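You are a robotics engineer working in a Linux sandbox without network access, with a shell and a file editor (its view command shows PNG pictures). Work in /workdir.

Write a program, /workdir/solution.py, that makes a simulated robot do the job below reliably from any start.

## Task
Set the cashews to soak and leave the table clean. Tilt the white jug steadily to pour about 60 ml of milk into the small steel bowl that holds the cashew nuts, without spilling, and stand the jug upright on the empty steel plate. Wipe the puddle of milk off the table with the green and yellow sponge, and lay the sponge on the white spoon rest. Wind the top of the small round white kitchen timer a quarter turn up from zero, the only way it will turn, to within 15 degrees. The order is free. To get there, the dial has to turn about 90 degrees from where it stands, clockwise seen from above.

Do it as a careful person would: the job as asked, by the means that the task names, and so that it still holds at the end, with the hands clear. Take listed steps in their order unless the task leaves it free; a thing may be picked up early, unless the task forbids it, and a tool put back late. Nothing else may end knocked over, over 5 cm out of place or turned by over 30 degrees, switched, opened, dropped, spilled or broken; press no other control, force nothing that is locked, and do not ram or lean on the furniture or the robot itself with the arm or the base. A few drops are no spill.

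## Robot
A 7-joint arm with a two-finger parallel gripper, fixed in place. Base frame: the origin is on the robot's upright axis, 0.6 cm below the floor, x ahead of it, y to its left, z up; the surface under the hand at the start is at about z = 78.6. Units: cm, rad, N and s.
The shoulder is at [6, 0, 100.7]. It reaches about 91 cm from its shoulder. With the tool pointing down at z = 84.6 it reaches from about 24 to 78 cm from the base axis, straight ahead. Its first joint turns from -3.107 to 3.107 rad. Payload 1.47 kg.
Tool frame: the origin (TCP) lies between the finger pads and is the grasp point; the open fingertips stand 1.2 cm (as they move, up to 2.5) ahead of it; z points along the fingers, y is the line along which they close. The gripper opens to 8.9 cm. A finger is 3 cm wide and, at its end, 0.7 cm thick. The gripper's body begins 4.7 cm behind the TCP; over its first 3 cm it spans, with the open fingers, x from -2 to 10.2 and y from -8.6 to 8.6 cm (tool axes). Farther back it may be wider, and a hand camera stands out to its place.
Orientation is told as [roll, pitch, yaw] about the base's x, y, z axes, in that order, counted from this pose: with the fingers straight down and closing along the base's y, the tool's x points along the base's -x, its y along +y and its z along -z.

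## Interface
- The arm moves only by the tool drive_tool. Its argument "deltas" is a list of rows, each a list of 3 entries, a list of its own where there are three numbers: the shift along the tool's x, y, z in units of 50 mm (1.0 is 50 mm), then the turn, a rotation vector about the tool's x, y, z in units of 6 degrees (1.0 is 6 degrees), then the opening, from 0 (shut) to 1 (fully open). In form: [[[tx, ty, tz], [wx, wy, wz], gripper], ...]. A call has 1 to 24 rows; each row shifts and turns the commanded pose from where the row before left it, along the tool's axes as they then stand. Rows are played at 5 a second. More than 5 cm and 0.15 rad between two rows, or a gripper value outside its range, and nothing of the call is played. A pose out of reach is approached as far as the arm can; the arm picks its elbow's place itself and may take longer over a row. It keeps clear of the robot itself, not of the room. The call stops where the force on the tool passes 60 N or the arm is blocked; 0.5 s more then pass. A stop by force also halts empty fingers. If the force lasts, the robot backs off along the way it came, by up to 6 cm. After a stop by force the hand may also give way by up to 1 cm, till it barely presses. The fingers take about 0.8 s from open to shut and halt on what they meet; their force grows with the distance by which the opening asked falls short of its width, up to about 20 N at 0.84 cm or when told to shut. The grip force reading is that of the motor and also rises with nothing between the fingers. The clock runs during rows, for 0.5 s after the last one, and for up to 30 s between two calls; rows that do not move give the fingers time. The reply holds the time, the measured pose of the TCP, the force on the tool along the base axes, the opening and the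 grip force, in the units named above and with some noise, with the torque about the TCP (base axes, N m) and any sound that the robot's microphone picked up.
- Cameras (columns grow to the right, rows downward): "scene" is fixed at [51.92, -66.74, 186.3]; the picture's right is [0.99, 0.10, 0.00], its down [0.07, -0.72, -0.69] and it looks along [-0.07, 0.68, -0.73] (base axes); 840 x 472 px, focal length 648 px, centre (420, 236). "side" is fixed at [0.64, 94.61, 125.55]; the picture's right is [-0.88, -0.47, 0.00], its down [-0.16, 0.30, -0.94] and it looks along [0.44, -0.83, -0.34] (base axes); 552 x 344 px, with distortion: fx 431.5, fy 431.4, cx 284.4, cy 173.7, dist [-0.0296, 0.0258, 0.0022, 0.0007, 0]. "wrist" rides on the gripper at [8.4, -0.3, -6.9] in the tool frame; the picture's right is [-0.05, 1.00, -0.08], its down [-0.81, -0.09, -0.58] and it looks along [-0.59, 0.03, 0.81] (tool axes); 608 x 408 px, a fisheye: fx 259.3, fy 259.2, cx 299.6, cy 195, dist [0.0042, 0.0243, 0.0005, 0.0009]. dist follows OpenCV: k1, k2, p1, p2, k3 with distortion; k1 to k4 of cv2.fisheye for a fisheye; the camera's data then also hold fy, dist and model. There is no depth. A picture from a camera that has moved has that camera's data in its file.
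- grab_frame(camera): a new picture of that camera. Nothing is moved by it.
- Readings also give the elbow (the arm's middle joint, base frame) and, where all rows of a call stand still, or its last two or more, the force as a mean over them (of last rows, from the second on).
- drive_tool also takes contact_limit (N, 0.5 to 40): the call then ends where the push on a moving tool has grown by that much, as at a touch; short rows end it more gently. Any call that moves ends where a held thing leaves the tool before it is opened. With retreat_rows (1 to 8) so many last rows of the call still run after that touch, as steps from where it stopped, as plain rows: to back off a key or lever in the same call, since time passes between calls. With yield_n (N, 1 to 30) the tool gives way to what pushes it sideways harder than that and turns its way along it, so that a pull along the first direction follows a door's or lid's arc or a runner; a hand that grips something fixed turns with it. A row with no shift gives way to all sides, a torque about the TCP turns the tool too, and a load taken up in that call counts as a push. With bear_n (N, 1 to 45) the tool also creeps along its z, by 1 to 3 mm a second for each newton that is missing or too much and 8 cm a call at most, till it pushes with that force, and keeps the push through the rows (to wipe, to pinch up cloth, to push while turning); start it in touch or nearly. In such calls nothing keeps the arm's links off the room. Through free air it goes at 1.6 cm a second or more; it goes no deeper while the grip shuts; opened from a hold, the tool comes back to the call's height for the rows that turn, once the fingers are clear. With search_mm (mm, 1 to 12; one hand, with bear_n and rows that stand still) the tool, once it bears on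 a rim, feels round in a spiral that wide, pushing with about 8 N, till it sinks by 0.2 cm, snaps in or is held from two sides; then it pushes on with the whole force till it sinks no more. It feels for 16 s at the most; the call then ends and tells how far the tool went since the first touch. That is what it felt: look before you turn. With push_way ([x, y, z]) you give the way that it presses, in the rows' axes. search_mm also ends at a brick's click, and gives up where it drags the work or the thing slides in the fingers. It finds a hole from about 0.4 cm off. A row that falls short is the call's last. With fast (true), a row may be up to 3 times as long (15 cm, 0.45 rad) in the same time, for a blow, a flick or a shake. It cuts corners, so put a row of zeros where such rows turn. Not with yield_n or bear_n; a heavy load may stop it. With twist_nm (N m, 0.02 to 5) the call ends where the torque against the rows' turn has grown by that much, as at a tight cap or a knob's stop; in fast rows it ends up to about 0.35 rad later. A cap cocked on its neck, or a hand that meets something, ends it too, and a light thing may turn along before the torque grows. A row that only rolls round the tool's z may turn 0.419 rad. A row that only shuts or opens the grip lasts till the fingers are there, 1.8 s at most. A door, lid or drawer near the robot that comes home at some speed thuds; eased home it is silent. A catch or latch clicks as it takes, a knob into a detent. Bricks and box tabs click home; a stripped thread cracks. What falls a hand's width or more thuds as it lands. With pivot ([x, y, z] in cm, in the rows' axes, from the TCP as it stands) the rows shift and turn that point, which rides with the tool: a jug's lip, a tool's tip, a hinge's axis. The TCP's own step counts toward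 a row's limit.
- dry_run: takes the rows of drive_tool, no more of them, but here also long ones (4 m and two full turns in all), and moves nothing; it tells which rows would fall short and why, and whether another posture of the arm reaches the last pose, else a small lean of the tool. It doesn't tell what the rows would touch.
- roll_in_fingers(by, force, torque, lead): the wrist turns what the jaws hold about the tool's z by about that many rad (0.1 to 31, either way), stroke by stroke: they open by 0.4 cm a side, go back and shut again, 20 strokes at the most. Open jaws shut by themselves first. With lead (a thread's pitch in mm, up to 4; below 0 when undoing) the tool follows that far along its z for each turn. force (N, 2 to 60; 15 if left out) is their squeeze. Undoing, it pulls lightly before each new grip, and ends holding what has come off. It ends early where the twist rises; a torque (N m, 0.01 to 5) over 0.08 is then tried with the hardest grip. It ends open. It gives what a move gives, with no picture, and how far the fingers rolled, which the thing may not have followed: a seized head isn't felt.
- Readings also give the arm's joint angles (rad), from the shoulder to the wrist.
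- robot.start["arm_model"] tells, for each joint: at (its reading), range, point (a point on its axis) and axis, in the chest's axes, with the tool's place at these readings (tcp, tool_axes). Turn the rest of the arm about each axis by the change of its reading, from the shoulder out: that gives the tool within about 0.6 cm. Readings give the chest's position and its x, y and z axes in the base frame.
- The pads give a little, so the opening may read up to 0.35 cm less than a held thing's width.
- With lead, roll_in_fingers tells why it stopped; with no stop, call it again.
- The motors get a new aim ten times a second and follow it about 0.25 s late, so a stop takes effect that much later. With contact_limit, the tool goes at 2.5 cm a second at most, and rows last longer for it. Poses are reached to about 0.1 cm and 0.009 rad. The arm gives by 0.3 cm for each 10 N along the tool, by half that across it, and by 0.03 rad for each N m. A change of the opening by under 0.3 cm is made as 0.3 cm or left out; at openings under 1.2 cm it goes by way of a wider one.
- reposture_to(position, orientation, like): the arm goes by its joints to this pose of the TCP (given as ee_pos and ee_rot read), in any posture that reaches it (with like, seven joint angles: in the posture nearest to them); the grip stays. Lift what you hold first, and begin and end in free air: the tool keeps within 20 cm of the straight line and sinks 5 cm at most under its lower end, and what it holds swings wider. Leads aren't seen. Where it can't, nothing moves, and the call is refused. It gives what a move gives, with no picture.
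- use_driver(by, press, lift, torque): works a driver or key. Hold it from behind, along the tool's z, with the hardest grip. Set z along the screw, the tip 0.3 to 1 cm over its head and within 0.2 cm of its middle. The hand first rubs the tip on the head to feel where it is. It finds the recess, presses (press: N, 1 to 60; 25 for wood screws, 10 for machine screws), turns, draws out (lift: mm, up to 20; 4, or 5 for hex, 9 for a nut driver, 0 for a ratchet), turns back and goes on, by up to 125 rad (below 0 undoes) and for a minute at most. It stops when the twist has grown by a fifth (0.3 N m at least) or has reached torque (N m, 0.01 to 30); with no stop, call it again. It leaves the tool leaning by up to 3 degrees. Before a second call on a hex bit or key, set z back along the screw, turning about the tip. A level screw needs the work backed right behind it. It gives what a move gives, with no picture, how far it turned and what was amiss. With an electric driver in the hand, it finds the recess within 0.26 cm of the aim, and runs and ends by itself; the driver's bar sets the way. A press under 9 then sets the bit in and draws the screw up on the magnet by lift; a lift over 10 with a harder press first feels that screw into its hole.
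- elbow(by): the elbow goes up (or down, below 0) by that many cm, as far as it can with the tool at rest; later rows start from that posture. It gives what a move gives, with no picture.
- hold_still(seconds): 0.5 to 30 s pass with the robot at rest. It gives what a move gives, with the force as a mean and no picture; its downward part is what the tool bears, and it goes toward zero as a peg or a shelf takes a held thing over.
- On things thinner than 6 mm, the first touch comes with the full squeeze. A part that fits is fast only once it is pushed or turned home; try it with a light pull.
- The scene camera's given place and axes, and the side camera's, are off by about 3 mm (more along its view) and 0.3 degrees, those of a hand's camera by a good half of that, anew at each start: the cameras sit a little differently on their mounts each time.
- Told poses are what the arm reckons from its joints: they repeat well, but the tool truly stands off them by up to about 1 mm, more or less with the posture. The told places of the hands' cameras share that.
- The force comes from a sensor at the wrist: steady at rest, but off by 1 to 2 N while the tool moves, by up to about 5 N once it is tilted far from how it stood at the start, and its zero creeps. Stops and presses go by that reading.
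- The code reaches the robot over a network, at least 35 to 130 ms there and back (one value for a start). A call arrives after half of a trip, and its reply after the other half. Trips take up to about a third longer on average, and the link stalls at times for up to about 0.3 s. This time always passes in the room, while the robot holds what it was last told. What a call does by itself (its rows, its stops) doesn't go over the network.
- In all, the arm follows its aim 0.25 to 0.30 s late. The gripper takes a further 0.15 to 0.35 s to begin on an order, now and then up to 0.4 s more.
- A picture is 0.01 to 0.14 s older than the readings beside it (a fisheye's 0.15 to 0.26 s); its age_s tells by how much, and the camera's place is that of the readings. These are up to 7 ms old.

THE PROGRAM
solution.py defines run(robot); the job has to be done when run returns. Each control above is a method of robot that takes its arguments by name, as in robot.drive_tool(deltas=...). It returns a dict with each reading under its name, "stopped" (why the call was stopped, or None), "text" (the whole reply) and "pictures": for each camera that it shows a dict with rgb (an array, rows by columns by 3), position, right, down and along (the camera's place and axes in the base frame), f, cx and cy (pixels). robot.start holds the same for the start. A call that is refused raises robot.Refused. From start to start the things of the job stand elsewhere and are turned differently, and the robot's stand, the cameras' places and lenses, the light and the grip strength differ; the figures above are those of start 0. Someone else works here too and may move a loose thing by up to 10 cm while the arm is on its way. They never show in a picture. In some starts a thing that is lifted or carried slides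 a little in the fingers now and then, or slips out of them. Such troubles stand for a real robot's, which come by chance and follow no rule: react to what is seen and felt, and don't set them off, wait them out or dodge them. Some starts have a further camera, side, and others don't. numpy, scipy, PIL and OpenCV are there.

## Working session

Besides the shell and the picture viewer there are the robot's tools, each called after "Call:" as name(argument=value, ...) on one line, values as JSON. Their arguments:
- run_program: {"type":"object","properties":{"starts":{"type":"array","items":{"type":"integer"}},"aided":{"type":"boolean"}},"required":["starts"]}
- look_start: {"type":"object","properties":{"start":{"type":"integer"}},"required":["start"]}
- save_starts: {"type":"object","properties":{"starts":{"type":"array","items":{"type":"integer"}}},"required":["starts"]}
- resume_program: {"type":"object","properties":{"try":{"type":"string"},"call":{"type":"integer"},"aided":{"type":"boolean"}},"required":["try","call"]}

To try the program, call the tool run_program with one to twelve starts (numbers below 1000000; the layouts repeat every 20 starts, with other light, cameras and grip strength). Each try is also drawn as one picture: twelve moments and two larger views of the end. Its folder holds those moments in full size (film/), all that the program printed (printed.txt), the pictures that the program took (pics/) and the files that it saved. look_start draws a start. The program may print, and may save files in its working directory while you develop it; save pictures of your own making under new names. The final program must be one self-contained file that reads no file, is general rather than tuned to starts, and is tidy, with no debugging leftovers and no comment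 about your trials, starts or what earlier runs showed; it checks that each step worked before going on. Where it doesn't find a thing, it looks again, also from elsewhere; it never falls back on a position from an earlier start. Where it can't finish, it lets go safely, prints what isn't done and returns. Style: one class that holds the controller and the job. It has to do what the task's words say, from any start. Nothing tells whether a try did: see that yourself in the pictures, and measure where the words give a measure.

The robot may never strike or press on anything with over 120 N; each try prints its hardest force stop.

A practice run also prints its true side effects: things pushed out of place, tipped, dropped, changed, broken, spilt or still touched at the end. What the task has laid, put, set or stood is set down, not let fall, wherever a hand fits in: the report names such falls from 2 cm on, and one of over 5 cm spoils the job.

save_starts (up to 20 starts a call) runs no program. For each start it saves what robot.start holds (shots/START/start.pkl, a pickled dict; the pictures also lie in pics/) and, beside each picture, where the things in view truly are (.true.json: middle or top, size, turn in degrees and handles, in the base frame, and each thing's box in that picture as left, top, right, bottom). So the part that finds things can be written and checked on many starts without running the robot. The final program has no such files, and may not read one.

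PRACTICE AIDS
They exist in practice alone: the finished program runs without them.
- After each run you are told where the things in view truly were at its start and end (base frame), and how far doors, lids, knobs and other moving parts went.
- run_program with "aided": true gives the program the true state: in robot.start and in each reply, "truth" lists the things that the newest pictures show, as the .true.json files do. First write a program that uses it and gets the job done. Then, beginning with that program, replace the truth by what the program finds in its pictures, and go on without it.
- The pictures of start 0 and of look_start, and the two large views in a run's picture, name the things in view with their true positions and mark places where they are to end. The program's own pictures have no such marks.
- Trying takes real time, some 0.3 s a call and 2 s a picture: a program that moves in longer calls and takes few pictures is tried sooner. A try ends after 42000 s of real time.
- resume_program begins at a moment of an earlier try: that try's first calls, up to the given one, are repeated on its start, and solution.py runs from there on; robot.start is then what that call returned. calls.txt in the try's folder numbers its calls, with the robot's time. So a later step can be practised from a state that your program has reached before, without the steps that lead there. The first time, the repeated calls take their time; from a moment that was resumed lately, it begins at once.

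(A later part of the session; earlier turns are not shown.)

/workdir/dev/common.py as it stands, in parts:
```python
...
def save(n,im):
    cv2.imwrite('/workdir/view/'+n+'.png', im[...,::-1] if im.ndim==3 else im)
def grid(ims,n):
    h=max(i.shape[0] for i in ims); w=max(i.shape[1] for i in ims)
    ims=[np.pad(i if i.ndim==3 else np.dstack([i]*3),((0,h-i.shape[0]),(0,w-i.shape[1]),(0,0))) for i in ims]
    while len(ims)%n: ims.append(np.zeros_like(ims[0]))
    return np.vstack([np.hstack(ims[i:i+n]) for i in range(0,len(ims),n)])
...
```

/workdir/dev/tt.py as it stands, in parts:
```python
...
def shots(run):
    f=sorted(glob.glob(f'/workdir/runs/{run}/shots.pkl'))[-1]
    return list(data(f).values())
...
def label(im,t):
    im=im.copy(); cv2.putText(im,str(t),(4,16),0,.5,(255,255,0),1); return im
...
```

```bash
cd /workdir/dev; cat p2_arm.py; sed -n 1,420p p3_job.py
```

```text
# ---------------------------------------------------------------- the arm

def arm_model(start):
    model = {key: np.array(start["arm_model"][key], float)
             for key in ("at", "range", "point", "axis", "tcp", "tool_axes")}
    chest, axes = np.array(start["chest position"]), np.array(start["chest axes"])
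    return SimpleNamespace(
        at=model["at"], low=model["range"][:, 0], high=model["range"][:, 1],
        points=model["point"] @ axes + chest, tcp=model["tcp"] @ axes + chest,
        hinges=model["axis"] @ axes / np.linalg.norm(model["axis"], axis=1)[:, None],
        hand=Rotation.from_matrix((model["tool_axes"] @ axes).T * HAND_TO_TOOL).as_matrix())


def forward(arm, joints):
    """The TCP, the hand's axes, and each joint's point and axis."""
    turn, shift, points, hinges = np.eye(3), np.zeros(3), [], []
    for point, hinge, own in zip(arm.points, arm.hinges,
                                 Rotation.from_rotvec(arm.hinges * (joints - arm.at)[:, None]).as_matrix()):
        points.append(turn @ point + shift)
        hinges.append(turn @ hinge)
        turn = turn @ own
        shift = points[-1] - turn @ point
    return turn @ arm.tcp + shift, turn @ arm.hand, np.array(points), np.array(hinges)


def outwards(arm, place):
    """The bearing from the base to a place. With this yaw the last joint is in the middle of its range."""
    return bearing(place[:2] - arm.points[0, :2])


def posture_for(arm, pose):
    """Joint angles that reach a pose with the elbow up and away from their limits, and the miss in cm."""
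    upright = np.array([outwards(arm, pose), 0, 0, 1.5, 0, 1.5, 0])
    joints = np.r_[upright[:6], np.clip(wrap(upright[0] - pose[3]), -2.5, 2.5)]
    for round_ in range(60):
        tcp, axes, points, hinges = forward(arm, joints)
        miss = np.r_[(pose[:3] - tcp) / 30, Rotation.from_matrix(axes_of(pose) @ axes.T).as_rotvec()]
        jacobian = np.vstack([np.cross(hinges, tcp - points).T / 30, hinges.T])
        inverse = jacobian.T @ np.linalg.inv(jacobian @ jacobian.T + 1e-4 * np.eye(6))
        inwards = np.clip(joints, arm.low + 0.5, arm.high - 0.5) - joints
        wish = ((upright - joints) * (0.15, 0, 0.3, 0, 0.1, 0, 0) + inwards) * (round_ < 50)
        change = wish + inverse @ (miss - jacobian @ wish)
        joints = np.clip(joints + change * min(1, 0.4 / (np.abs(change).max() + 1e-9)), arm.low, arm.high)
    return joints, 30 * np.linalg.norm(miss)


class Cook:
    """Drives the robot, keeps track of the things on the table and does the job.
    A step that goes wrong raises an error and is taken up again from where it stands."""

    def __init__(self, robot):
        self.robot = robot
        self.arm = arm_model(robot.start)
        self.shapes = dict(SHAPES)
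        self.places = {}
        self.table = NOMINAL_TABLE
        self.camera_shift = {"wrist": np.zeros(3), "scene": np.zeros(3)}
        self.surveys = cycle(SURVEYS)
        self.width = FULL_OPENING
        self.held = None
        self.failed_lifts = 0
        self.doubted = np.zeros(6)
        self.puddle = None
        self.wiping_begun = False
        self.milk = None
        self.poured = 0.0
        self.jug_on_plate = False
        self.wound = 0.0
        self.note(robot.start)

    # ------------------------------------------------------------ moving

    def note(self, reply):
        """Takes in the readings of a reply. The yaw is counted so that it follows the last joint."""
        self.opening, self.grip_force = reply["opening"], reply["grip_force"]
        self.joints = np.array(reply["joint angles"])
        self.axes = Rotation.from_euler("xyz", reply["ee_rot"]).as_matrix() @ HALF_TURN
        position = np.array(reply["ee_pos"])
        self.pose = place_with(position, self.axes, outwards(self.arm, position) - self.joints[6])
        if self.held is not None and self.grip_force < 1.2:
            name, self.held = self.held.name, None
            self.places[name] = standing(self.pose, self.table + PLATE_FLOOR, self.pose[3])
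            raise RuntimeError(f"the {name} has slipped out")
        return reply.get("stopped")

    def rows(self, poses):
        rows, position, axes = [], self.pose[:3], self.axes * HAND_TO_TOOL
        for pose in poses:
            goal = axes_of(pose) * HAND_TO_TOOL
            turn = Rotation.from_matrix(axes.T @ goal).as_rotvec(degrees=True)
            rows.append([((pose[:3] - position) @ axes / 5).tolist(), (turn / 6).tolist(), self.width / FULL_OPENING])
            position, axes = pose[:3], goal
        return rows

    def still_rows(self, count):
        return [[[0, 0, 0], [0, 0, 0], self.width / FULL_OPENING]] * count

    def play(self, rows, **options):
        """Plays rows. Returns why they were stopped, if they were."""
        for first in range(0, len(rows), 24):
            stopped = self.note(self.robot.drive_tool(deltas=rows[first:first + 24], **options))
            if stopped:
                return stopped
        return None

    def follow(self, poses, **options):
        poses = np.vstack([between(a, b) for a, b in zip([self.pose, *poses], poses)])
        stopped = self.play(self.rows(poses), **options)
        if stopped:
            raise RuntimeError(f"a move was {stopped}")

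    def unwound(self, goal):
        """The goal with its yaw counted the way round that the last joint can go."""
        middle = outwards(self.arm, goal)
        yaw = self.pose[3] + wrap(goal[3] - self.pose[3])
        if abs(yaw - self.pose[3]) > 0.3 or apart(goal, self.pose) > 5:
            yaw = middle + wrap(yaw - middle)
        return goal + (yaw - goal[3]) * YAW

    def glide(self, goal, step=3.0, turn=0.14, **options):
        for _ in range(2):
            self.follow(between(self.pose, self.unwound(goal), step, turn), **options)
            if np.linalg.norm((goal - self.pose)[:3]) < 0.3:
                break

    def rise_to(self, height, step=3.0):
        missing = self.table + height - self.pose[2]
        if missing > 0.3:
            self.glide(self.pose + missing * UP, step)

    def above(self, place, yaw=None, height=CRUISE_HEIGHT):
        """A pose over a place, drawn in or out to where the arm is at ease."""
        out, reach = outwards(self.arm, place), apart(place, self.arm.points[0])
        pose = standing(place, self.table + height, out if yaw is None else yaw)
        return pose + (np.clip(reach, 34, 64) - reach) * heading(out)

    def easy_yaw(self, place):
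        """Of a long thing's two directions, the one that twists the wrist less."""
        middle = outwards(self.arm, place)
        return middle + wrap(place[3] - middle, np.pi)

    def travel(self, goal):
        """Takes the empty hand to a pose high over the table, into an easy posture."""
        self.rise_to(13)
        if self.pose[2] < self.table + CRUISE_HEIGHT - 1:
            self.follow([self.above(self.pose, self.pose[3])])
        orientation = Rotation.from_matrix(axes_of(goal) @ HALF_TURN).as_euler("xyz")
        try:
            self.note(self.robot.reposture_to(position=goal[:3].tolist(), orientation=orientation.tolist(),
                                              like=posture_for(self.arm, goal)[0].tolist()))
        except self.robot.Refused:
            self.glide(goal)

    def hover(self, goal):
        """Takes the empty hand to a pose just over the things."""
        if apart(goal, self.pose) > 3 or abs(wrap(goal[3] - self.pose[3])) > 0.3:
            self.travel(self.above(goal, goal[3]))
        self.glide(goal)

    def feel_down(self, depth):
        """Lowers the hand slowly till it touches something."""
        if not self.play(self.rows(between(self.pose, self.pose - depth * UP, 0.12)), contact_limit=3):
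            raise RuntimeError("nothing was felt under the hand")

    def set_fingers(self, width):
        self.width = width
        self.play(self.still_rows(3))

    # ------------------------------------------------------------ keeping clear

    def held_solids(self):
        if self.held is None:
            return []
        return [placed(solid, self.held.place) for solid in self.shapes[self.held.name].solids]

    def body_at(self, poses):
        return placed(np.vstack(hand_solids(self.opening) + self.held_solids() + [CAMERA_BODY]), poses)

    def posts(self, ignore=None):
        """The things on the table as upright posts: (middle of the top, radius)."""
        for name, place in self.places.items():
            if name != ignore and not self.holds(name):
                yield from zip(placed(self.shapes[name].posts[:, :3], place), self.shapes[name].posts[:, 3])

    def clearance(self, poses, ignore=None):
        """For each pose, the least gap between the hand with what it holds and the things."""
        points = self.body_at(poses)
        gaps = np.full(points.shape[:-1], np.inf)
        for top, radius in self.posts(ignore):
            gaps = np.minimum(gaps, np.maximum(apart(points, top) - radius, points[..., 2] - top[2]))
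        return gaps.min(-1)

    def safe_height(self, poses):
        """The least height of the hand that keeps it well over the table and the things at all these poses."""
        points = self.body_at(poses * (1 - UP))
        ground = np.full(points.shape[:-1], self.table)
        for top, radius in self.posts():
            ground = np.maximum(ground, top[2] * (apart(points, top) < radius + 1.5))
        return (ground - points[..., 2]).max() + CARRY_GAP

    def remoteness(self, pose):
        """How far a pose is out of easy reach, or off the part of the table where the things stand."""
        hull = cv2.convexHull(np.float32([place[:2] for place in self.places.values()]))
        outside = -cv2.pointPolygonTest(hull, (float(pose[0]), float(pose[1])), True)
        return max(outside - 4, 0) + 3 * max(abs(apart(pose, self.arm.points[0]) - 46) - 19, 0)

    def route(self, goal):
        """Corners of a low way to a pose, round the things rather than over them."""
        def way(swerve):
            across = heading(bearing(goal - self.pose) + np.pi / 2)
            corners = np.array([self.pose, (self.pose + goal) / 2 + swerve * across, goal])
            corners[:, 2] = self.safe_height(np.vstack([between(a, b, 1.5) for a, b in zip(corners, corners[1:])]))
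            return corners

        corners = min(map(way, (0, -4, 4, -8, 8, -12, 12)),
                      key=lambda way: 8 * way[0, 2] + apart(way[1:], way[:-1]).sum() + 3 * self.remoteness(way[1]))
        corners[:, 2] = np.maximum(corners[:, 2], np.linspace(self.pose[2], goal[2], 3))
        return [*corners, goal]

    def carry(self, place):
        """Brings what is held to a place, and plans anew if it slides on the way."""
        for corner in self.route(self.unwound(self.holding_at(place))):
            if np.abs((corner - self.pose) * (1, 1, 1, 15, 15, 15)).max() > 0.3:
                self.glide(corner, 1.5 if self.holds("jug") else 2.5, 0.11)
            if self.grip_has_changed() and self.check_hold():
                self.carry(place)
                return

    # ------------------------------------------------------------ looking

    def picture(self, camera):
        self.note(self.robot.hold_still(seconds=0.5))
        return self.robot.grab_frame(camera=camera)["pictures"][camera]

    def look(self, camera="wrist", screen_held=True, screens=()):
        """A new view, with the robot and what it holds screened out."""
        picture = self.picture(camera)
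        parts = hand_solids(self.opening) + (self.held_solids() if screen_held else [])
        shift, screens = self.camera_shift[camera], list(screens)
        if camera == "wrist":
            shift = self.axes @ shift
        else:
            parts += [WRIST_BODY, CAMERA_BODY]
            knuckles = forward(self.arm, self.joints)[2][:, None] + np.vstack([ring(5, z, 8) for z in (-5, 5)])
            screens += [np.vstack(pair) for pair in zip(knuckles, knuckles[1:])]
        return make_view(picture, [part @ self.axes.T + self.pose[:3] for part in parts] + screens, shift)

    def survey_pose(self, degrees, lean):
        yaw = np.radians(degrees)
        return standing(self.arm.points[0], self.table + 32, yaw) + 48 * heading(yaw) + lean * LEAN

    def align_wrist_camera(self, shots):
        """Shifts the wrist camera so that it sees the fingers where they are."""
        views = [reframed(make_view(picture), pose[:3], axes) for picture, pose, axes in shots]
        pads, score = refine(pads_shape(), np.zeros(6), views, ANY_HEIGHT)
        if score > 0.6:
            self.camera_shift["wrist"] = -pads[:3]

    def first_look(self):
        """Finds the table's height by the most distinct things, and then everything on it."""
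        shots = []
        for station in next(self.surveys):
            self.travel(self.survey_pose(*station))
            shots.append((self.picture("wrist"), self.pose, self.axes))
        self.align_wrist_camera(shots)
        views = [make_view(picture, [placed(part, pose) for part in hand_solids(self.opening)],
                           axes @ self.camera_shift["wrist"]) for picture, pose, axes in shots]
        for name in LANDMARKS:
            rough = search(SHAPES[name], self.free_spots((0, 0, self.table), 90, 1.0, name), views, 3)
            place, score = best_of(triangulate(SHAPES[name], place, views) for place, _ in rough)
            if score > GOOD_FIT[name]:
                self.places[name] = place
        if not self.places:
            raise RuntimeError("nothing shows the table's height")
        self.set_table(np.median([place[2] for place in self.places.values()]))
        self.seek([name for name in GOOD_FIT if name not in self.places], views)
        self.seek_puddle(views)

    def set_table(self, height):
        self.table = height
        for place in self.places.values():
            place[2] = height

    def align_scene_camera(self):
        """Shifts the fixed camera so that it sees the things where the wrist camera saw them."""
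        view = self.look("scene")
        fits = [(place, *refine(self.shapes[name], place, [view])) for name, place in self.places.items()
                if in_sight(self.shapes[name], place, view) > 0.7]
        offsets = [(place - fit)[:3] for place, fit, score in fits if score > 0.35]
        if len(offsets) > 1:
            self.camera_shift["scene"] += np.median(offsets, 0)

    def free_spots(self, centre, radius, step, name):
        """Spots in reach where no other thing is known to stand at the same level."""
        spots = grid_around(centre, radius, step)
        free = np.abs(apart(spots, (0, 0)) - 56) < 34
        for other, place in self.places.items():
            if other != name and not self.holds(other) and abs(centre[2] - place[2]) < 0.2:
                free &= apart(spots, place) > self.shapes[other].posts[0, 3]
        return spots[free]

    def seek(self, names, views):
        """Looks for things all over the table."""
        for name in names:
            place, score = search(self.shapes[name], self.free_spots((0, 0, self.table), 90, 1.0, name), views)[0]
            if score > GOOD_FIT[name]:
                self.places[name] = place

    def seek_puddle(self, views):
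        spots = self.free_spots((0, 0, self.table), 78, 1.0, "puddle")
        traces = [trace_puddle(views, place) for place, _ in search(PUDDLE, spots, views, 16)]
        for shore, score in sorted(traces, key=lambda trace: -trace[1]):
            if score > GOOD_SHORE and apart(spots, shore.mean(0)).min() < 1:
                self.puddle = shore
                return

    def look_around(self):
        """Views of the whole table from new places, a few at a time."""
        for _ in SURVEYS:
            views = []
            for station in next(self.surveys):
                self.travel(self.survey_pose(*station))
                views.append(self.look())
            yield views

    def ground_under(self, place):
        for name, height in (("plate", PLATE_FLOOR), ("spoon rest", REST_HEIGHT)):
            posts = self.shapes[name].posts
            if name in self.places and (apart(placed(posts[:, :3], self.places[name]), place) < posts[:, 3]).any():
                return self.table + height
        return self.table

    def track(self, name, views):
        """Finds a thing again near where it was. Returns how far it has moved, or None if it is not seen."""
        form, known = self.shapes[name], self.places[name]
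        place, score = refine(form, known, views)
        other, other_score = search(form, self.free_spots(known, 13, 0.6, name), views, 4)[0]
        if other_score > score + 0.05 or score < GOOD_FIT[name]:
            place, score = other, other_score
        if score < GOOD_FIT[name]:
            return None
        if known[2] > self.table + 0.2:
            place, _ = refine(form, place + (self.ground_under(place) - place[2]) * UP, views)
        self.places[name] = place
        return apart(place, known) + 4 * abs(wrap(place[3] - known[3], form.period))

    def refresh(self, view):
        """Keeps up with the things that a view shows well."""
        for name, place in self.places.items():
            if not self.holds(name) and in_sight(self.shapes[name], place, view) > 0.8:
                if refine(self.shapes[name], place, [view])[1] < 0.7 * GOOD_FIT[name]:
                    self.track(name, [view])

    def find(self, name):
        """Brings the empty hand over a thing and makes sure of its place, looking elsewhere if need be."""
        self.free_hand()
        wider = self.look_around()
        while True:
            for height in (CRUISE_HEIGHT, CRUISE_HEIGHT + 10) if name in self.places else ():
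                pose = self.above(self.places[name], height=height)
                pose[4] = 0.42 * ramp(apart(self.places[name], self.arm.points[0]), 58, 68)
                self.travel(pose)
                view = self.look()
                if self.track(name, [view]) is not None:
                    self.refresh(view)
                    return
            self.places.pop(name, None)
            views = next(wider, None)
            if views is None:
                raise LookupError(f"the {name} is not to be seen")
            self.seek([name], views)

    def close_in(self, name, pose_for, move):
        """Moves to a pose by a thing till a view from there shows the thing where it was taken to be."""
        for _ in range(5):
            move(pose_for(self.places[name]))
            view = self.look()
            moved = self.track(name, [view])
            if moved is None:
                moved = self.track(name, [self.look("scene")])
            if moved is None:
                break
            if moved < 0.8:
                return view
        raise RuntimeError(f"the {name} is no longer where it was")

    def viewpoint(self, points, onward):
        """A place for what is held, on its way to the onward place, from where points are seen past it."""
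        def cost(place):
            pose = self.holding_at(place)
            x, y, z = ((points - pose[:3]) @ axes_of(pose) - CAMERA_EYE).T
            hidden = np.mean((np.abs(x / z - 0.4) > 0.5) | (np.abs(np.abs(y / z) - 1.0) > 0.6))
            way = sum(0.3 * apart(pose, end) + 1.5 * abs(pose[3] - end[3]) for end in (self.pose, onward))
            return 30 * hidden + way + 4 * self.safe_height(pose) + self.remoteness(pose)

        centre = standing(points.mean(0), self.table + max(10 + self.held.place[2], CARRY_GAP))
        yaws = [onward[3], *(outwards(self.arm, centre) + np.radians(range(-100, 101, 25)))]
        return min((turned(centre, yaw) - 2 * heading(yaw) + side * heading(yaw + np.pi / 2)
                    for yaw in yaws for side in (-17, -14, -11, 11, 14, 17)), key=cost)

    def reach_with_load(self, name, place_for):
        """Closes in on a thing with a full hand. If it is lost from sight, it is sought with an empty one."""
        try:
            self.close_in(name, place_for, self.carry)
        except RuntimeError:
            if self.held is not None:
                self.find(name)
            raise

    def approach(self, name, onward):
        """Makes sure of a thing's place from beside it, on the way to the place that onward gives."""
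        edge = line(self.shapes[name].lines[0], 1.0)
        self.reach_with_load(name, lambda place: self.viewpoint(placed(edge, place), onward()))

    # ------------------------------------------------------------ holding

    def holds(self, name):
        return self.held is not None and self.held.name == name

    def surround(self, name, pose):
        """Lowers the open fingers round a thing, and checks that it is between them.
        A thing that is found in the same place again is not doubted twice."""
        self.glide(pose + (self.pose[2] - pose[2]) * UP)
        self.glide(pose, 0.5, contact_limit=6)
        known = self.places[name]
        place, score = refine(self.shapes[name], known, [self.look()])
        if (score < 0.6 * GOOD_FIT[name] or apart(place, known) > 0.8) and apart(known, self.doubted) > 0.6:
            self.doubted = known
            raise RuntimeError(f"the {name} is not between the fingers")

    def grip_has_changed(self):
        return abs(self.opening - self.held.opening) > OPENING_PLAY

    def fit_in_hand(self):
        view = reframed(self.look(screen_held=False), self.pose[:3], self.axes)
        return seat_in_hand(self.shapes[self.held.name], self.held, self.opening, view)

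    def lift(self, name):
        """Takes up a thing that the fingers have just shut on."""
        if self.grip_force < 2:
            raise RuntimeError(f"the fingers did not shut on the {name}")
        source = self.places[name]
        source = turned(source, self.pose[3] + wrap(source[3] - self.pose[3], self.shapes[name].period))
        place = place_with((source - self.pose)[:3] @ self.axes, self.axes.T @ axes_of(source), 0)
        give = width_between_pads(self.shapes[name], place, self.opening) - self.opening
        self.held = SimpleNamespace(name=name, place=place, taken=place, opening=self.opening, give=give, source=source)
        self.glide(self.pose + CARRY_GAP * UP, 0.6)
        self.need_firm_hold()

    def check_hold(self):
        """Follows what is held as it slides in the fingers. Returns whether it has slid."""
        place = self.fit_in_hand()
        slid = self.grip_has_changed() or np.abs((place - self.held.place) * (1, 1, 1, 5, 5, 8)).max() > 0.55
        if slid:
            self.held.place, self.held.opening = place, self.opening
        return slid

    def hangs_loosely(self):
        return np.abs((self.held.place - self.held.taken) * (1, 1, 1, 0, 10, 0)).max() > 1.6

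    def need_firm_hold(self):
        """Sets down what hangs loosely in the fingers, so that it can be taken anew."""
        name = self.held.name
        self.check_hold()
        if self.hangs_loosely():
            self.free_hand()
```

```bash
cd /workdir/dev; sed -n 420,800p p3_job.py; cat dbg.py
```

```text
            self.free_hand()
            raise RuntimeError(f"the {name} has slid in the fingers")

    def holding_at(self, place):
        """The pose of the hand that brings what it holds to a place."""
        return bringing(self.held.place, place)

    def held_place(self):
        place = self.held.place
        return place_with(self.pose[:3] + self.axes @ place[:3], self.axes @ axes_of(place), self.pose[3])

    def touch_down(self, place):
        """Lowers what is held till it stands at a place."""
        goal = self.unwound(self.holding_at(place))
        near = goal + min(1.0, self.pose[2] - goal[2]) * UP
        poses = np.vstack([between(self.pose, near, 0.45, 0.04), between(near, goal - 2 * UP, 0.15)])
        if not self.play(self.rows(poses), contact_limit=2.5):
            raise RuntimeError("nothing was felt underneath")
        if self.held_place()[2] > place[2] + 1.2:
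            self.check_hold()
        if self.held_place()[2] > place[2] + 1.2:
            raise RuntimeError("something was felt in the way")

    def put_down(self, place):
        """Sets down what is held, lets go and draws the hand up."""
        self.check_hold()
        self.touch_down(place)
        self.places[self.held.name] = np.r_[self.held_place()[:2], place[2:]]
        self.held = None
        self.set_fingers(FULL_OPENING)
        self.rise_to(13, 1.0)

    def free_hand(self):
        """Sets what is held on the table: right below if there is room, else where it was taken from."""
        if self.held is None:
            return
        place = standing(self.pose, self.table, self.held_place()[3])
        if self.clearance(self.holding_at(place)) < 2 or self.remoteness(place) > 0:
            place = self.held.source
        if apart(place, self.pose) > 1.5:
            self.carry(place + CARRY_GAP * UP)
        self.put_down(place)

    # ------------------------------------------------------------ the milk

    def look_into_jug(self):
        """Two views of the jug's inside from over its handle, where the hand does not shade it."""
        first = self.close_in("jug", lambda jug: jug + 3.5 * heading(jug[3]) + 14.6 * UP, self.hover)
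        self.glide(self.places["jug"] + 2.5 * heading(self.places["jug"][3]) + 13 * UP)
        return [first, self.look()]

    def feel_jug(self):
        """Lowers the open hand over the jug till it touches the rim. Returns the height of the jug's foot."""
        self.surround("jug", self.places["jug"] + (JUG_HEIGHT - PALM_DEPTH + 1.3) * UP)
        self.feel_down(2.5)
        foot = self.pose[2] + PALM_DEPTH - JUG_HEIGHT
        self.follow([standing(self.pose, foot + JUG_GRASP, self.pose[3])])
        return foot

    def grip_jug(self):
        """Upright fingers end just above the jug's widest part. If it keeps sliding from there, the hand
        goes down at a slant till it touches the rim, so that one finger gets under the belly."""
        side = self.plate_side() if self.failed_lifts > 1 else 0
        jug = self.places["jug"] + side * JUG_FACET * YAW
        self.glide(jug + JUG_GRASP * UP)
        if side:
            belly = jug + JUG_BELLY * UP + side * JUG_SLANT * ROLL
            near, deep = (self.unwound(bringing(-depth * UP, belly)) for depth in (3.0, 1.4))
            self.follow(between(self.pose, near, turn=0.05))
            self.play(self.rows(between(self.pose, deep, 0.1)), contact_limit=2.5)
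        self.set_fingers(8.0)
        self.set_fingers(5.0)
        if not 6.6 < self.opening < 8.0:
            raise RuntimeError("the fingers did not shut on the jug's belly")

    def take_jug(self):
        if self.holds("jug"):
            return
        self.find("jug")
        views = self.look_into_jug()
        self.places["jug"][2] = self.feel_jug()
        self.places["jug"], _ = refine(self.shapes["jug"], self.places["jug"], views)
        if self.milk is None:
            self.set_table(self.places["jug"][2])
            self.milk = milk_volume(milk_level(views, self.places["jug"]))
            self.align_scene_camera()
        self.grip_jug()
        self.jug_on_plate = False
        try:
            self.lift("jug")
        except RuntimeError:
            self.failed_lifts += 1
            raise

    def pouring_poses(self, yaw, tilts):
        return [self.holding_at(pouring_place(self.places["bowl"], yaw, tilt)) for tilt in tilts]

    def pouring_side(self, tilt):
        """The yaw from which to pour: across the arm's reach, where there is room."""
        middle = outwards(self.arm, self.places["bowl"])

        def cost(twist):
            poses = self.pouring_poses(middle + twist, np.linspace(0, tilt + 0.1, 8))
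            cramped = max(2.5 - self.clearance(poses, "bowl").min(), 0)
            way = apart(poses[0], self.pose) + 3 * self.remoteness(poses[0])
            return abs(abs(twist) - 1.25) + 2 * cramped + 0.02 * way

        return middle + min(np.radians(range(-110, 111, 10)), key=cost)

    def bring_jug_to_bowl(self, tilt):
        """Moves beside the bowl and returns the yaw. There the jug hides the bowl from the wrist camera,
        so the fixed camera has the last look."""
        def start():
            return pouring_place(self.places["bowl"], self.pouring_side(tilt), 0.0)

        for last_time in (False, False, True):
            self.approach("bowl", start)
            place, bowl = start(), self.places["bowl"]
            self.carry(place)
            self.need_firm_hold()
            if last_time or (self.track("bowl", [self.look("scene")]) or 0) < 2:
                self.places["bowl"] = bowl
                return place[3]

    def pour_milk(self):
        """One steady tilt up to the angle that leaves the rest in the jug, and back without a pause."""
        self.take_jug()
        tilt = tilt_that_keeps(self.milk - PORTION + 0.2 * self.poured)
        brink = tilt_that_keeps(self.milk - self.poured) - np.radians(15)
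        yaw = self.bring_jug_to_bowl(tilt)
        trial = self.robot.dry_run(deltas=self.rows(self.pouring_poses(yaw, np.linspace(0, tilt, 14))))
        if trial.get("would fall short"):
            self.free_hand()
            raise RuntimeError("the arm cannot tilt the jug from here")
        try:
            self.follow(self.pouring_poses(yaw, np.linspace(0, brink, 16)[1:]))
            if self.check_hold():
                self.glide(self.pouring_poses(yaw, [self.held_place()[4]])[0], 0.5)
            if self.hangs_loosely():
                raise RuntimeError("the jug has slid in the fingers")
            self.poured = PORTION
            self.shapes["bowl"] = SimpleNamespace(**{**vars(SHAPES["bowl"]), "tone": "any"})
            to_go = np.r_[np.linspace(1, 0, 20)[1:] ** 1.4, np.linspace(0, 0.8, 6)[1:]]
            self.follow(self.pouring_poses(yaw, tilt - to_go * (tilt - brink)))
        finally:
            if self.held is not None:
                if self.grip_has_changed():
                    self.check_hold()
                self.follow(self.pouring_poses(yaw, np.linspace(self.held_place()[4], 0, 14)))

    def plate_side(self):
        """1 if the spoon rest lies to the left of the plate, seen from the base, else -1."""
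        plate = self.places["plate"]
        return np.copysign(1, wrap(bearing(self.places.get("spoon rest", plate)) - bearing(plate)))

    def spot_on_plate(self):
        """Where the jug is to stand: as near to the plate's middle as the arm reaches with ease,
        with its handle across the reach and away from the spoon rest."""
        plate = self.places["plate"]
        out = outwards(self.arm, plate)
        for inset in np.arange(0, 5.6, 0.5):
            spot = turned(plate + PLATE_FLOOR * UP, out - 1.7 * self.plate_side()) - inset * heading(out)
            joints, miss = posture_for(self.arm, spot + 13 * UP)
            if miss < 0.05 and joints[3] > 0.85:
                break
        return spot - 1.0 * heading(spot[3])

    def stand_jug(self):
        if self.jug_on_plate:
            return
        if "plate" not in self.places:
            self.find("plate")
        self.take_jug()
        self.reach_with_load("plate", lambda plate: self.spot_on_plate() + 5 * UP)
        self.put_down(self.spot_on_plate())
        if self.track("jug", [self.look()]) is None or apart(self.places["jug"], self.places["plate"]) > 6.2:
            raise RuntimeError("the jug is not seen standing on the plate")
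        self.jug_on_plate = True

    def soak_cashews(self):
        """Pours, reads off in the jug how much has gone, and adds more if that is too little."""
        for name in ("bowl", "plate"):
            if name not in self.places:
                self.find(name)
        if self.poured < LEAST_PORTION:
            self.pour_milk()
        self.stand_jug()
        views = self.look_into_jug()
        self.poured = max(self.milk - milk_volume(milk_level(views, self.places["jug"])), 0.0)
        if self.poured < LEAST_PORTION:
            raise RuntimeError(f"only {self.poured:.0f} ml have been poured")
        print(f"poured {self.poured:.0f} ml")

    # ------------------------------------------------------------ the puddle

    def puddle_centre(self, yaw=0.0):
        return standing((self.puddle.min(0) + self.puddle.max(0)) / 2, self.table, yaw)

    def find_puddle(self):
        self.free_hand()
        wider = self.look_around()
        while True:
            if self.puddle is not None:
                self.travel(self.above(self.puddle_centre()))
                view = self.look()
                shore, score = trace_puddle([view], self.puddle_centre())
                if score > GOOD_SHORE:
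                    self.puddle = shore
                    self.refresh(view)
                    return
            self.puddle, views = None, next(wider, None)
            if views is None:
                raise LookupError("the puddle is not to be seen")
            self.seek_puddle(views)

    def take_sponge(self):
        def grasp(sponge):
            return turned(sponge, self.easy_yaw(sponge)) + SPONGE_GRASP * UP

        if self.holds("sponge"):
            return
        self.find("sponge")
        self.close_in("sponge", lambda sponge: grasp(sponge) + 6 * UP, self.hover)
        self.set_fingers(7.8)
        self.surround("sponge", grasp(self.places["sponge"]))
        self.set_fingers(4.6)
        self.lift("sponge")

    def wiping_loop(self, yaw):
        """Places that sweep the sponge round the shore, as far beyond it as the things nearby allow,
        and the least of those margins."""
        centre = self.puddle_centre(yaw)
        shore = (self.puddle - centre[:3]) @ axes_of(centre) * (1, 1, 0)
        capes = shore[(shore @ ring(1, 0, 16)[1:].T).argmax(0)]
        margins = np.arange(3.0, -1.1, -0.5)
        aims = capes + margins[:, None, None] * ring(1, 0, 16)[1:]
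        sole = np.array([4.0, 2.2, 0.0])
        places = centre + np.pad((aims - np.clip(aims, -sole, sole)) @ axes_of(centre).T, ((0, 0), (0, 0), (0, 3)))
        fits = self.clearance(self.holding_at(centre) + places - centre) > 0.7
        fits[-1] = True
        choice = fits.argmax(0)
        return places[choice, np.arange(len(capes))], margins[choice].min()

    def rub_puddle(self, yaw):
        self.carry(self.wiping_loop(yaw)[0].mean(0) + CARRY_GAP * UP)
        self.need_firm_hold()
        loop, _ = self.wiping_loop(yaw)
        self.touch_down(loop.mean(0))
        places = line(np.vstack([loop.mean(0), loop, loop, loop[:1], loop.mean(0)]), 1.2)
        places[:, 2] = self.held_place()[2]
        self.follow([self.holding_at(place) for place in places], bear_n=5)
        self.rise_to(7)

    def wipe_puddle(self):
        if not self.wiping_begun:
            self.find_puddle()
            self.wiping_begun = True
        self.take_sponge()
        self.refresh(self.look("scene"))
        middle = outwards(self.arm, self.puddle_centre())
        self.rub_puddle(max(middle + np.radians(range(-100, 101, 20)),
                            key=lambda yaw: self.wiping_loop(yaw)[1] - 0.3 * abs(yaw - self.pose[3])))
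        self.carry(self.viewpoint(self.puddle, self.pose))
        things = [np.vstack([ring(radius + 0.3, z) for z in (0, self.table - top[2])]) + top
                  for top, radius in self.posts()]
        wet = milk_left(self.look(screens=things), self.puddle)
        if len(wet):
            self.puddle = np.vstack([self.puddle, wet[::50]])
            raise RuntimeError("milk is left on the table")

    def spot_on_rest(self):
        rest = self.places["spoon rest"]
        return turned(rest, self.easy_yaw(rest)) - 3.5 * heading(rest[3]) + REST_HEIGHT * UP

    def lay_sponge(self):
        if "spoon rest" not in self.places:
            self.find("spoon rest")
        self.take_sponge()
        self.approach("spoon rest", self.spot_on_rest)
        spot = self.spot_on_rest()
        self.carry(spot + 4.3 * UP)
        self.put_down(spot)
        view = self.look()
        sponge, score = refine(self.shapes["sponge"], self.places["sponge"], [view], ANY_HEIGHT)
        self.track("spoon rest", [view])
        if score < 0.6 * GOOD_FIT["sponge"] or apart(sponge, self.spot_on_rest()) > 2.2:
            raise RuntimeError("the sponge is not seen lying on the spoon rest")

    # ------------------------------------------------------------ the timer

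    def over_timer(self, yaw):
        return self.close_in("timer", lambda timer: turned(timer, yaw) + 9.5 * UP, self.glide)

    def read_dial(self, guess=None):
        """Goes round the timer till the red mark on its base faces the camera, and reads the dial there.
        Returns the mark's bearing."""
        middle = outwards(self.arm, self.places["timer"])
        twists = [0, 1.05, 2.1, 2.8, -1.05, -2.1, -2.8]
        if guess is not None:
            twists.insert(0, np.clip(wrap(guess - middle), -2.8, 2.8))
        for twist in twists:
            view = self.over_timer(middle + twist)
            mark = index_mark(view, self.places["timer"])
            if mark is not None:
                self.wound += wrap(dial_reading(view, self.places["timer"], mark) - self.wound, NUMERAL_STEP)
                return mark
        raise RuntimeError("the timer's mark is not to be seen")

    def turn_dial(self, angle):
        """Turns the dial clockwise with the fingertips pressed on its top, so that the loose base stays.
        They may slip, so half of the turn is counted till the dial has been read."""
        middle = outwards(self.arm, self.places["timer"]) + angle / 2
        yaw = np.clip(self.pose[3], middle - 2.3, middle + 2.3)
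        self.over_timer(yaw)
        self.glide(turned(self.places["timer"], yaw) + 9.5 * UP)
        self.set_fingers(3.1)
        self.feel_down(2.0)
        start = self.pose
        stroke = self.rows(between(start, start - angle * YAW, turn=0.09))
        self.play(self.still_rows(5) + stroke + self.still_rows(2), bear_n=14)
        self.wound += (start[3] - self.pose[3]) / 2
        self.play(self.rows(between(self.pose, self.pose + 2 * UP, 0.3)))
        self.set_fingers(FULL_OPENING)

    def wind_timer(self):
        """Winds in strokes of less than the step between numerals, so that the dial cannot be misread."""
        self.find("timer")
        mark = self.read_dial()
        for _ in range(5):
            if self.wound > WIND - np.radians(6):
                print(f"wound the timer to {np.degrees(self.wound):.0f} degrees")
                return
            self.turn_dial(min(WIND - self.wound + np.radians(6), NUMERAL_STEP - np.radians(10)))
            mark = self.read_dial(mark)
        raise LookupError("the dial does not follow the fingers")

    # ------------------------------------------------------------ the job

    def recover(self):
        """Gets the hand into a state from which a step can begin."""
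        if self.held is not None:
            self.need_firm_hold()
            self.rise_to(CARRY_GAP - self.held.place[2], 1.0)
        else:
            self.set_fingers(FULL_OPENING)
            self.rise_to(13, 1.5)

    def withdraw(self):
        self.free_hand()
        self.travel(self.above(self.pose, self.pose[3], CRUISE_HEIGHT + 5))

    def attempt(self, step, tries=6):
        """Runs a step till it has worked, or till something that it needs is nowhere to be found."""
        for _ in range(tries):
            try:
                step()
                return True
            except Exception as trouble:
                print(f"{step.__name__}: {trouble}")
                with suppress(Exception):
                    self.recover()
                if isinstance(trouble, LookupError):
                    break
        return False

    def work(self):
        steps = {"pouring the milk": self.soak_cashews,
                 "standing the jug on the plate": self.stand_jug,
                 "wiping up the puddle": self.wipe_puddle,
                 "laying the sponge on the spoon rest": self.lay_sponge,
                 "winding the timer": self.wind_timer}
        self.attempt(self.first_look)
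        undone = [label for label, step in steps.items() if not self.attempt(step)]
        self.attempt(self.withdraw)
        print("not done: " + ", ".join(undone) if undone else "all done")


def run(robot):
    Cook(robot).work()


# ======================= dev only
import pickle, traceback, time
LOG=[]; SHOTS=[]
def log(*a):
    LOG.append(' '.join(str(np.round(np.float64(x),2).tolist()) if isinstance(x,(np.ndarray,float,np.floating)) else str(x) for x in a))
class Dev(Cook):
    T={}
    def tr(self,reply):
        tr=reply.get('truth'); now={}
        for t in ((tr['things'] if isinstance(tr,dict) else tr) if tr else []):
            o=self.T.get(t['name'])
            if o and t['name'] not in('cashew','plantain slice') and apart(o['centre'],t['centre'])>(1.2 if t['name'] in('dial','kitchen timer') else .6) and not (getattr(self,'held',None) and self.held.name in t['name']):
                log('  !!MOVED',t['name'],o['centre'],t['centre'],o.get('yaw'),t.get('yaw'),'hand',self.pose)
            self.T[t['name']]=now[t['name']]=t
        return now
    def note(self,reply):
        self.reply=reply
        if reply.get('stopped') and 'as much as was asked' not in reply['stopped']: log('  !!stopped',reply['stopped'],reply['ee_pos'],reply['contact_force'],reply['opening'],reply['grip_force'])
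        if reply.get('sound'): log('  sound',reply['sound'])
        r=super().note(reply); self.tr(reply)
        return r
    def picture(self,camera):
        self.note(self.robot.hold_still(seconds=0.5))
        o=self.robot.grab_frame(camera=camera); now=self.tr(o); p=o['pictures'][camera]
        q=dict(p); q['rgb']=cv2.imencode('.png',p['rgb'])[1]; q['tool']=(self.pose[:3],self.axes*HAND_TO_TOOL); q['pose']=self.pose; q['opening']=self.opening; q['truth']=dict(self.T); q['now']=now
        q['tag']=len(SHOTS); q['by']=[f.name for f in traceback.extract_stack() if hasattr(Cook,f.name)][2:-1]; q['shift']=self.camera_shift[camera].copy(); q['places']={k:v.copy() for k,v in self.places.items()}; q['puddle']=self.puddle; q['table']=self.table
        q['held']=self.held and dict(vars(self.held)); q['joints']=self.joints; SHOTS.append(q)
        return p
    def follow(self,poses,**k):
        super().follow(poses,**k); e=self.pose-poses[-1]; e[3]=wrap(e[3])
        if np.abs(e*(1,1,1,15,15,15)).max()>.45 and not 0<self.wound: log('  off',e,self.joints,k,self.reply['contact_force'])
        if (np.minimum(self.joints-self.arm.low,self.arm.high-self.joints)<.08).any(): log('  limit',self.joints)
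    def inhand(self):
        t=self.T.get({'jug':'milk jug'}.get(self.held.name,self.held.name)) if self.held else None
        return ('true-est',np.array(t['centre'])-placed([[1.83,0,5] if self.held.name=='jug' else [0,0,1.58]],self.held_place())[0],t.get('tilt'),'est',np.degrees(self.held_place()[4:]),'fit',getattr(self,'lastfit',None)) if t else ('fit',getattr(self,'lastfit',None))
    def fit_in_hand(self):
        self.lastfit=super().fit_in_hand(); return self.lastfit
    def track(self,name,views):
        r=super().track(name,views); self.sc=refine(self.shapes[name],self.places[name],views)[1]; self.cam='w' if views[0].fisheye else 'S'; return r
def traced(name):
    f=getattr(Dev,name)
    def g(self,*a,**k):
        args=[x for x in a if isinstance(x,(str,float,int))]
        try: r=f(self,*a,**k)
        except (RuntimeError,LookupError) as e: log(self.reply['clock'],name,*args,'!!RAISED',repr(e)); raise
        except Exception as e: log(self.reply['clock'],name,*args,'!!BUG',traceback.format_exc()); raise
        x=[]
        if name=='first_look': x=[sorted(set(GOOD_FIT)-set(self.places)),self.puddle is None,self.table]
        if name=='track': x=[self.places.get(a[0])[:4],self.sc,self.cam]
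        if name in('check_hold','lift'): x=[self.held.place,'op',self.opening,self.reply['grip_force'],*self.inhand()]
        if name in('touch_down',): x=[self.pose[2]-self.table,self.reply['contact_force'],self.opening,self.reply['grip_force']]
        if name=='align_scene_camera': x=['milk',self.milk,'table',self.table,self.T.get('steel serving plate',{}).get('foot_top_z'),self.camera_shift['scene']]
        if name=='carry': x=[self.pose-self.table*UP,'q',self.joints]
        if name=='read_dial': x=[np.degrees(self.wound),'true',self.T.get('dial',{}).get('now'),self.T.get('kitchen timer',{}).get('yaw'),self.T.get('dial',{}).get('centre')]
        if name=='feel_down': x=[self.pose[2]-self.table,self.reply['contact_force'],'true',self.pose[2]-self.T.get('steel serving plate',{}).get('foot_top_z',[0])[0]]
        if name=='grip_jug': x=[self.pose[2]-self.table,self.opening,self.grip_force,self.reply['contact_force']]
        log(self.reply['clock'],'#%d'%(len(SHOTS)-1),name,*args,'->',r if isinstance(r,(float,np.floating,bool,np.bool_)) else '',*x)
        return r
    g.__name__=name; setattr(Dev,name,g)
for n in 'first_look seek_puddle track check_hold lift touch_down align_scene_camera bring_jug_to_bowl carry pour_milk soak_cashews stand_jug find_puddle rub_puddle wipe_puddle lay_sponge read_dial feel_down grip_jug turn_dial wind_timer withdraw recover'.split():
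    if hasattr(Dev,n): traced(n)
def run(robot):
    try: Dev(robot).work()
    finally:
        open('log.txt','w').write('\n'.join(LOG)+'\n'); pickle.dump(SHOTS,open('shots.pkl','wb'))
```

```bash
cd /workdir; ls runs | tr '\n' ' '; echo; ls runs/030_start79 runs/030_start79/film; cat dev/tt.py; cat dev/t25.py; cat runs/030_start79/printed.txt
```

```text
002_start0 003_start0 004_start0 005_start0 006_start0 008_start20 008_start21 008_start22 008_start23 008_start24 008_start25 008_start26 008_start27 008_start28 008_start29 008_start30 008_start31 009_start32 009_start33 009_start34 009_start35 009_start36 009_start37 009_start38 009_start39 010_start20 010_start28 011_start40 011_start41 011_start42 011_start43 011_start44 011_start45 011_start46 011_start48 012_start40 013_start49 013_start50 013_start51 013_start52 013_start53 013_start54 014_start52 015_start50 015_start52 016_start55 016_start56 016_start57 016_start58 016_start59 016_start60 016_start61 016_start62 016_start63 016_start64 016_start65 016_start66 017_start58 017_start61 017_start63 017_start66 017_start67 017_start68 017_start69 017_start70 017_start71 017_start73 017_start74 017_start75 018_start69 018_start70 019_start69 019_start70 020_start69 021_start69 022_start69 023_start69 023_start70 024_start69 025_start52 025_start69 025_start70 025_start73 026_start60 026_start69 026_start70 027_start60 027_start69 028_start52 028_start60 028_start61 028_start63 028_start66 028_start69 028_start70 028_start76 028_start77 028_start78 028_start79 028_start80 029_start70 029_start76 029_start77 029_start78 029_start79 029_start80 030_start77 030_start79 030_start81 030_start82 
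runs/030_start79:
calls.txt
film
film.png
log.txt
pics
printed.txt
shots.pkl
solution.py

runs/030_start79/film:
00_0s.png
01_36s.png
02_50s.png
03_62s.png
04_76s.png
05_103s.png
06_115s.png
07_136s.png
08_157s.png
09_186s.png
10_210s.png
11_247s.png
from common import *
import time
exec(open('/workdir/dev/p0_head.py').read()+open('/workdir/dev/p1_vision.py').read()+open('/workdir/dev/p2_arm.py').read())
def mk(p,shift=np.zeros(3)):
    t,R=p['tool']; F=R*HAND_TO_TOOL
    return make_view(p,[s@F.T+t for s in hand_solids(p['opening'])],F@shift if p.get('model')=='fisheye' else 0)
def tp(T):
    P={k:np.r_[v,0,0] for k,v in poses(T).items()}
    if 'rest' in P: r=P.pop('rest'); P['spoon rest']=r+5.1*heading(r[3])
    if 'yellow bowl' in T: P['yellow bowl']=np.r_[T['yellow bowl']['centre'][:2],P['jug'][2],0,0,0]
    return P
def calib(D):
    V=[reframed(make_view(D[k]),D[k]['tool'][0],D[k]['tool'][1]*HAND_TO_TOOL) for k in ('survey0','survey1','survey2')]
    p,s=refine(pads_shape(),np.zeros(6),V,ANY_HEIGHT); return -p[:3]
def draw(v,form,place,im=None,k=1,col=(255,0,0)):
    im=big(v.rgb,k).copy() if im is None else im
    for u in project(v,placed(outline(form,place,v).mean(1),place)): cv2.circle(im,tuple(np.int32((u+.5)*k)),1 if k>1 else 0,col,-1)
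    return im
def shots(run):
    f=sorted(glob.glob(f'/workdir/runs/{run}/shots.pkl'))[-1]
    return list(data(f).values())
def vw(p): return mk(p,p['shift'])
def label(im,t):
    im=im.copy(); cv2.putText(im,str(t),(4,16),0,.5,(255,255,0),1); return im
def vh(p,shift=None):
    t,R=p['tool']; F=R*HAND_TO_TOOL
    return make_view(p,[x@F.T+t for x in hand_solids(p['opening'])+([placed(s,p['held']['place']) for s in SHAPES[p['held']['name']].solids] if p['held'] else [])],F@(p['shift'] if shift is None else shift))
def six(p): return np.r_[p,0][:6]
from tt import *
S=shots('030_start79'); save('b',grid([label(S[k]['rgb'],k) for k in (17,18,19,20,21,28)],3))
poured 63 ml
wound the timer to 85 degrees
all done
```

```bash
cd /workdir/dev; cat common.py | head -40; cat > t26.py <<'E'
from tt import *
import sys
runs=sorted(d.split('/')[-1] for d in glob.glob('/workdir/runs/0*') if d.split('/')[-1][:3] in('028','029','030'))
out=[]
for r in runs:
    try: S=shots(r)
    except Exception as e: print(r,e); continue
    L=[s for s in S if s['by'] and s['by'][0]=='soak_cashews' and 'look_into_jug' in s['by'] and 'take_jug' not in s['by']]
    if not L: print(r,'none',S[-1]['by']); continue
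    out.append(label(cv2.resize(L[-1]['rgb'],(456,306),interpolation=cv2.INTER_AREA),r))
save('a',grid(out[:12],3)); save('b',grid(out[12:],3))
E
python t26.py
```

```text
import pickle, json, numpy as np, cv2, glob, os
def load(s):
    return pickle.load(open(f'/workdir/shots/{s}/start.pkl','rb'))
def truth(s):
    d={}
    for c in ('side','wrist','scene'):
        f=f'/workdir/shots/{s}/pics/000_{c}.true.json'
        if os.path.exists(f):
            for t in json.load(open(f))['things']: d[t['name']]=t
    return d
def save(n,im):
    cv2.imwrite('/workdir/view/'+n+'.png', im[...,::-1] if im.ndim==3 else im)
def grid(ims,n):
    h=max(i.shape[0] for i in ims); w=max(i.shape[1] for i in ims)
    ims=[np.pad(i if i.ndim==3 else np.dstack([i]*3),((0,h-i.shape[0]),(0,w-i.shape[1]),(0,0))) for i in ims]
    while len(ims)%n: ims.append(np.zeros_like(ims[0]))
    return np.vstack([np.hstack(ims[i:i+n]) for i in range(0,len(ims),n)])
def rd(f): return cv2.imread(f)[...,::-1].copy()
def pic(f):
    d=json.load(open(f.replace('.png','.json')))
    for k in ('position','right','down','along','dist'):
        if k in d: d[k]=np.array(d[k],float)
    d['rgb']=rd(f); return d
def pics(run,cam='wrist'):
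    return sorted(glob.glob(f'/workdir/runs/{run}*/pics/*_{cam}.png'),key=lambda f:int(os.path.basename(f).split('_')[0]))
def big(im,k): return cv2.resize(im,None,fx=k,fy=k,interpolation=cv2.INTER_CUBIC if k>1 else cv2.INTER_AREA)
def project(cam,P):
    d=np.asarray(P,float)-cam['position']
    x,y,z=d@cam['right'],d@cam['down'],d@cam['along']
    if cam.get('model')=='fisheye':
        r=np.hypot(x,y)+1e-9; t=np.arctan2(r,z); k=cam['dist']; t2=t*t
        s=t*(1+t2*(k[0]+t2*(k[1]+t2*(k[2]+t2*k[3]))))/r
        u,v=x*s,y*s
    else:
        z=np.maximum(z,1e-3); u,v=x/z,y/z
        if 'dist' in cam:
            k1,k2,p1,p2,k3=cam['dist']; r=u*u+v*v; g=1+r*(k1+r*(k2+r*k3))
            u,v=u*g+2*p1*u*v+p2*(r+2*u*u),v*g+p1*(r+2*v*v)+2*p2*u*v
    return np.stack([cam['f']*u+cam['cx'],cam.get('fy',cam['f'])*v+cam['cy']],-1)
def plane(cam,o,ex,ey,xr,yr,res):
028_start70 none ['recover', 'need_firm_hold', 'check_hold', 'fit_in_hand', 'fit_in_hand', 'look']
028_start76 none ['recover', 'need_firm_hold', 'check_hold', 'fit_in_hand', 'fit_in_hand', 'look']
028_start80 none ['recover', 'need_firm_hold', 'check_hold', 'fit_in_hand', 'fit_in_hand', 'look']
```

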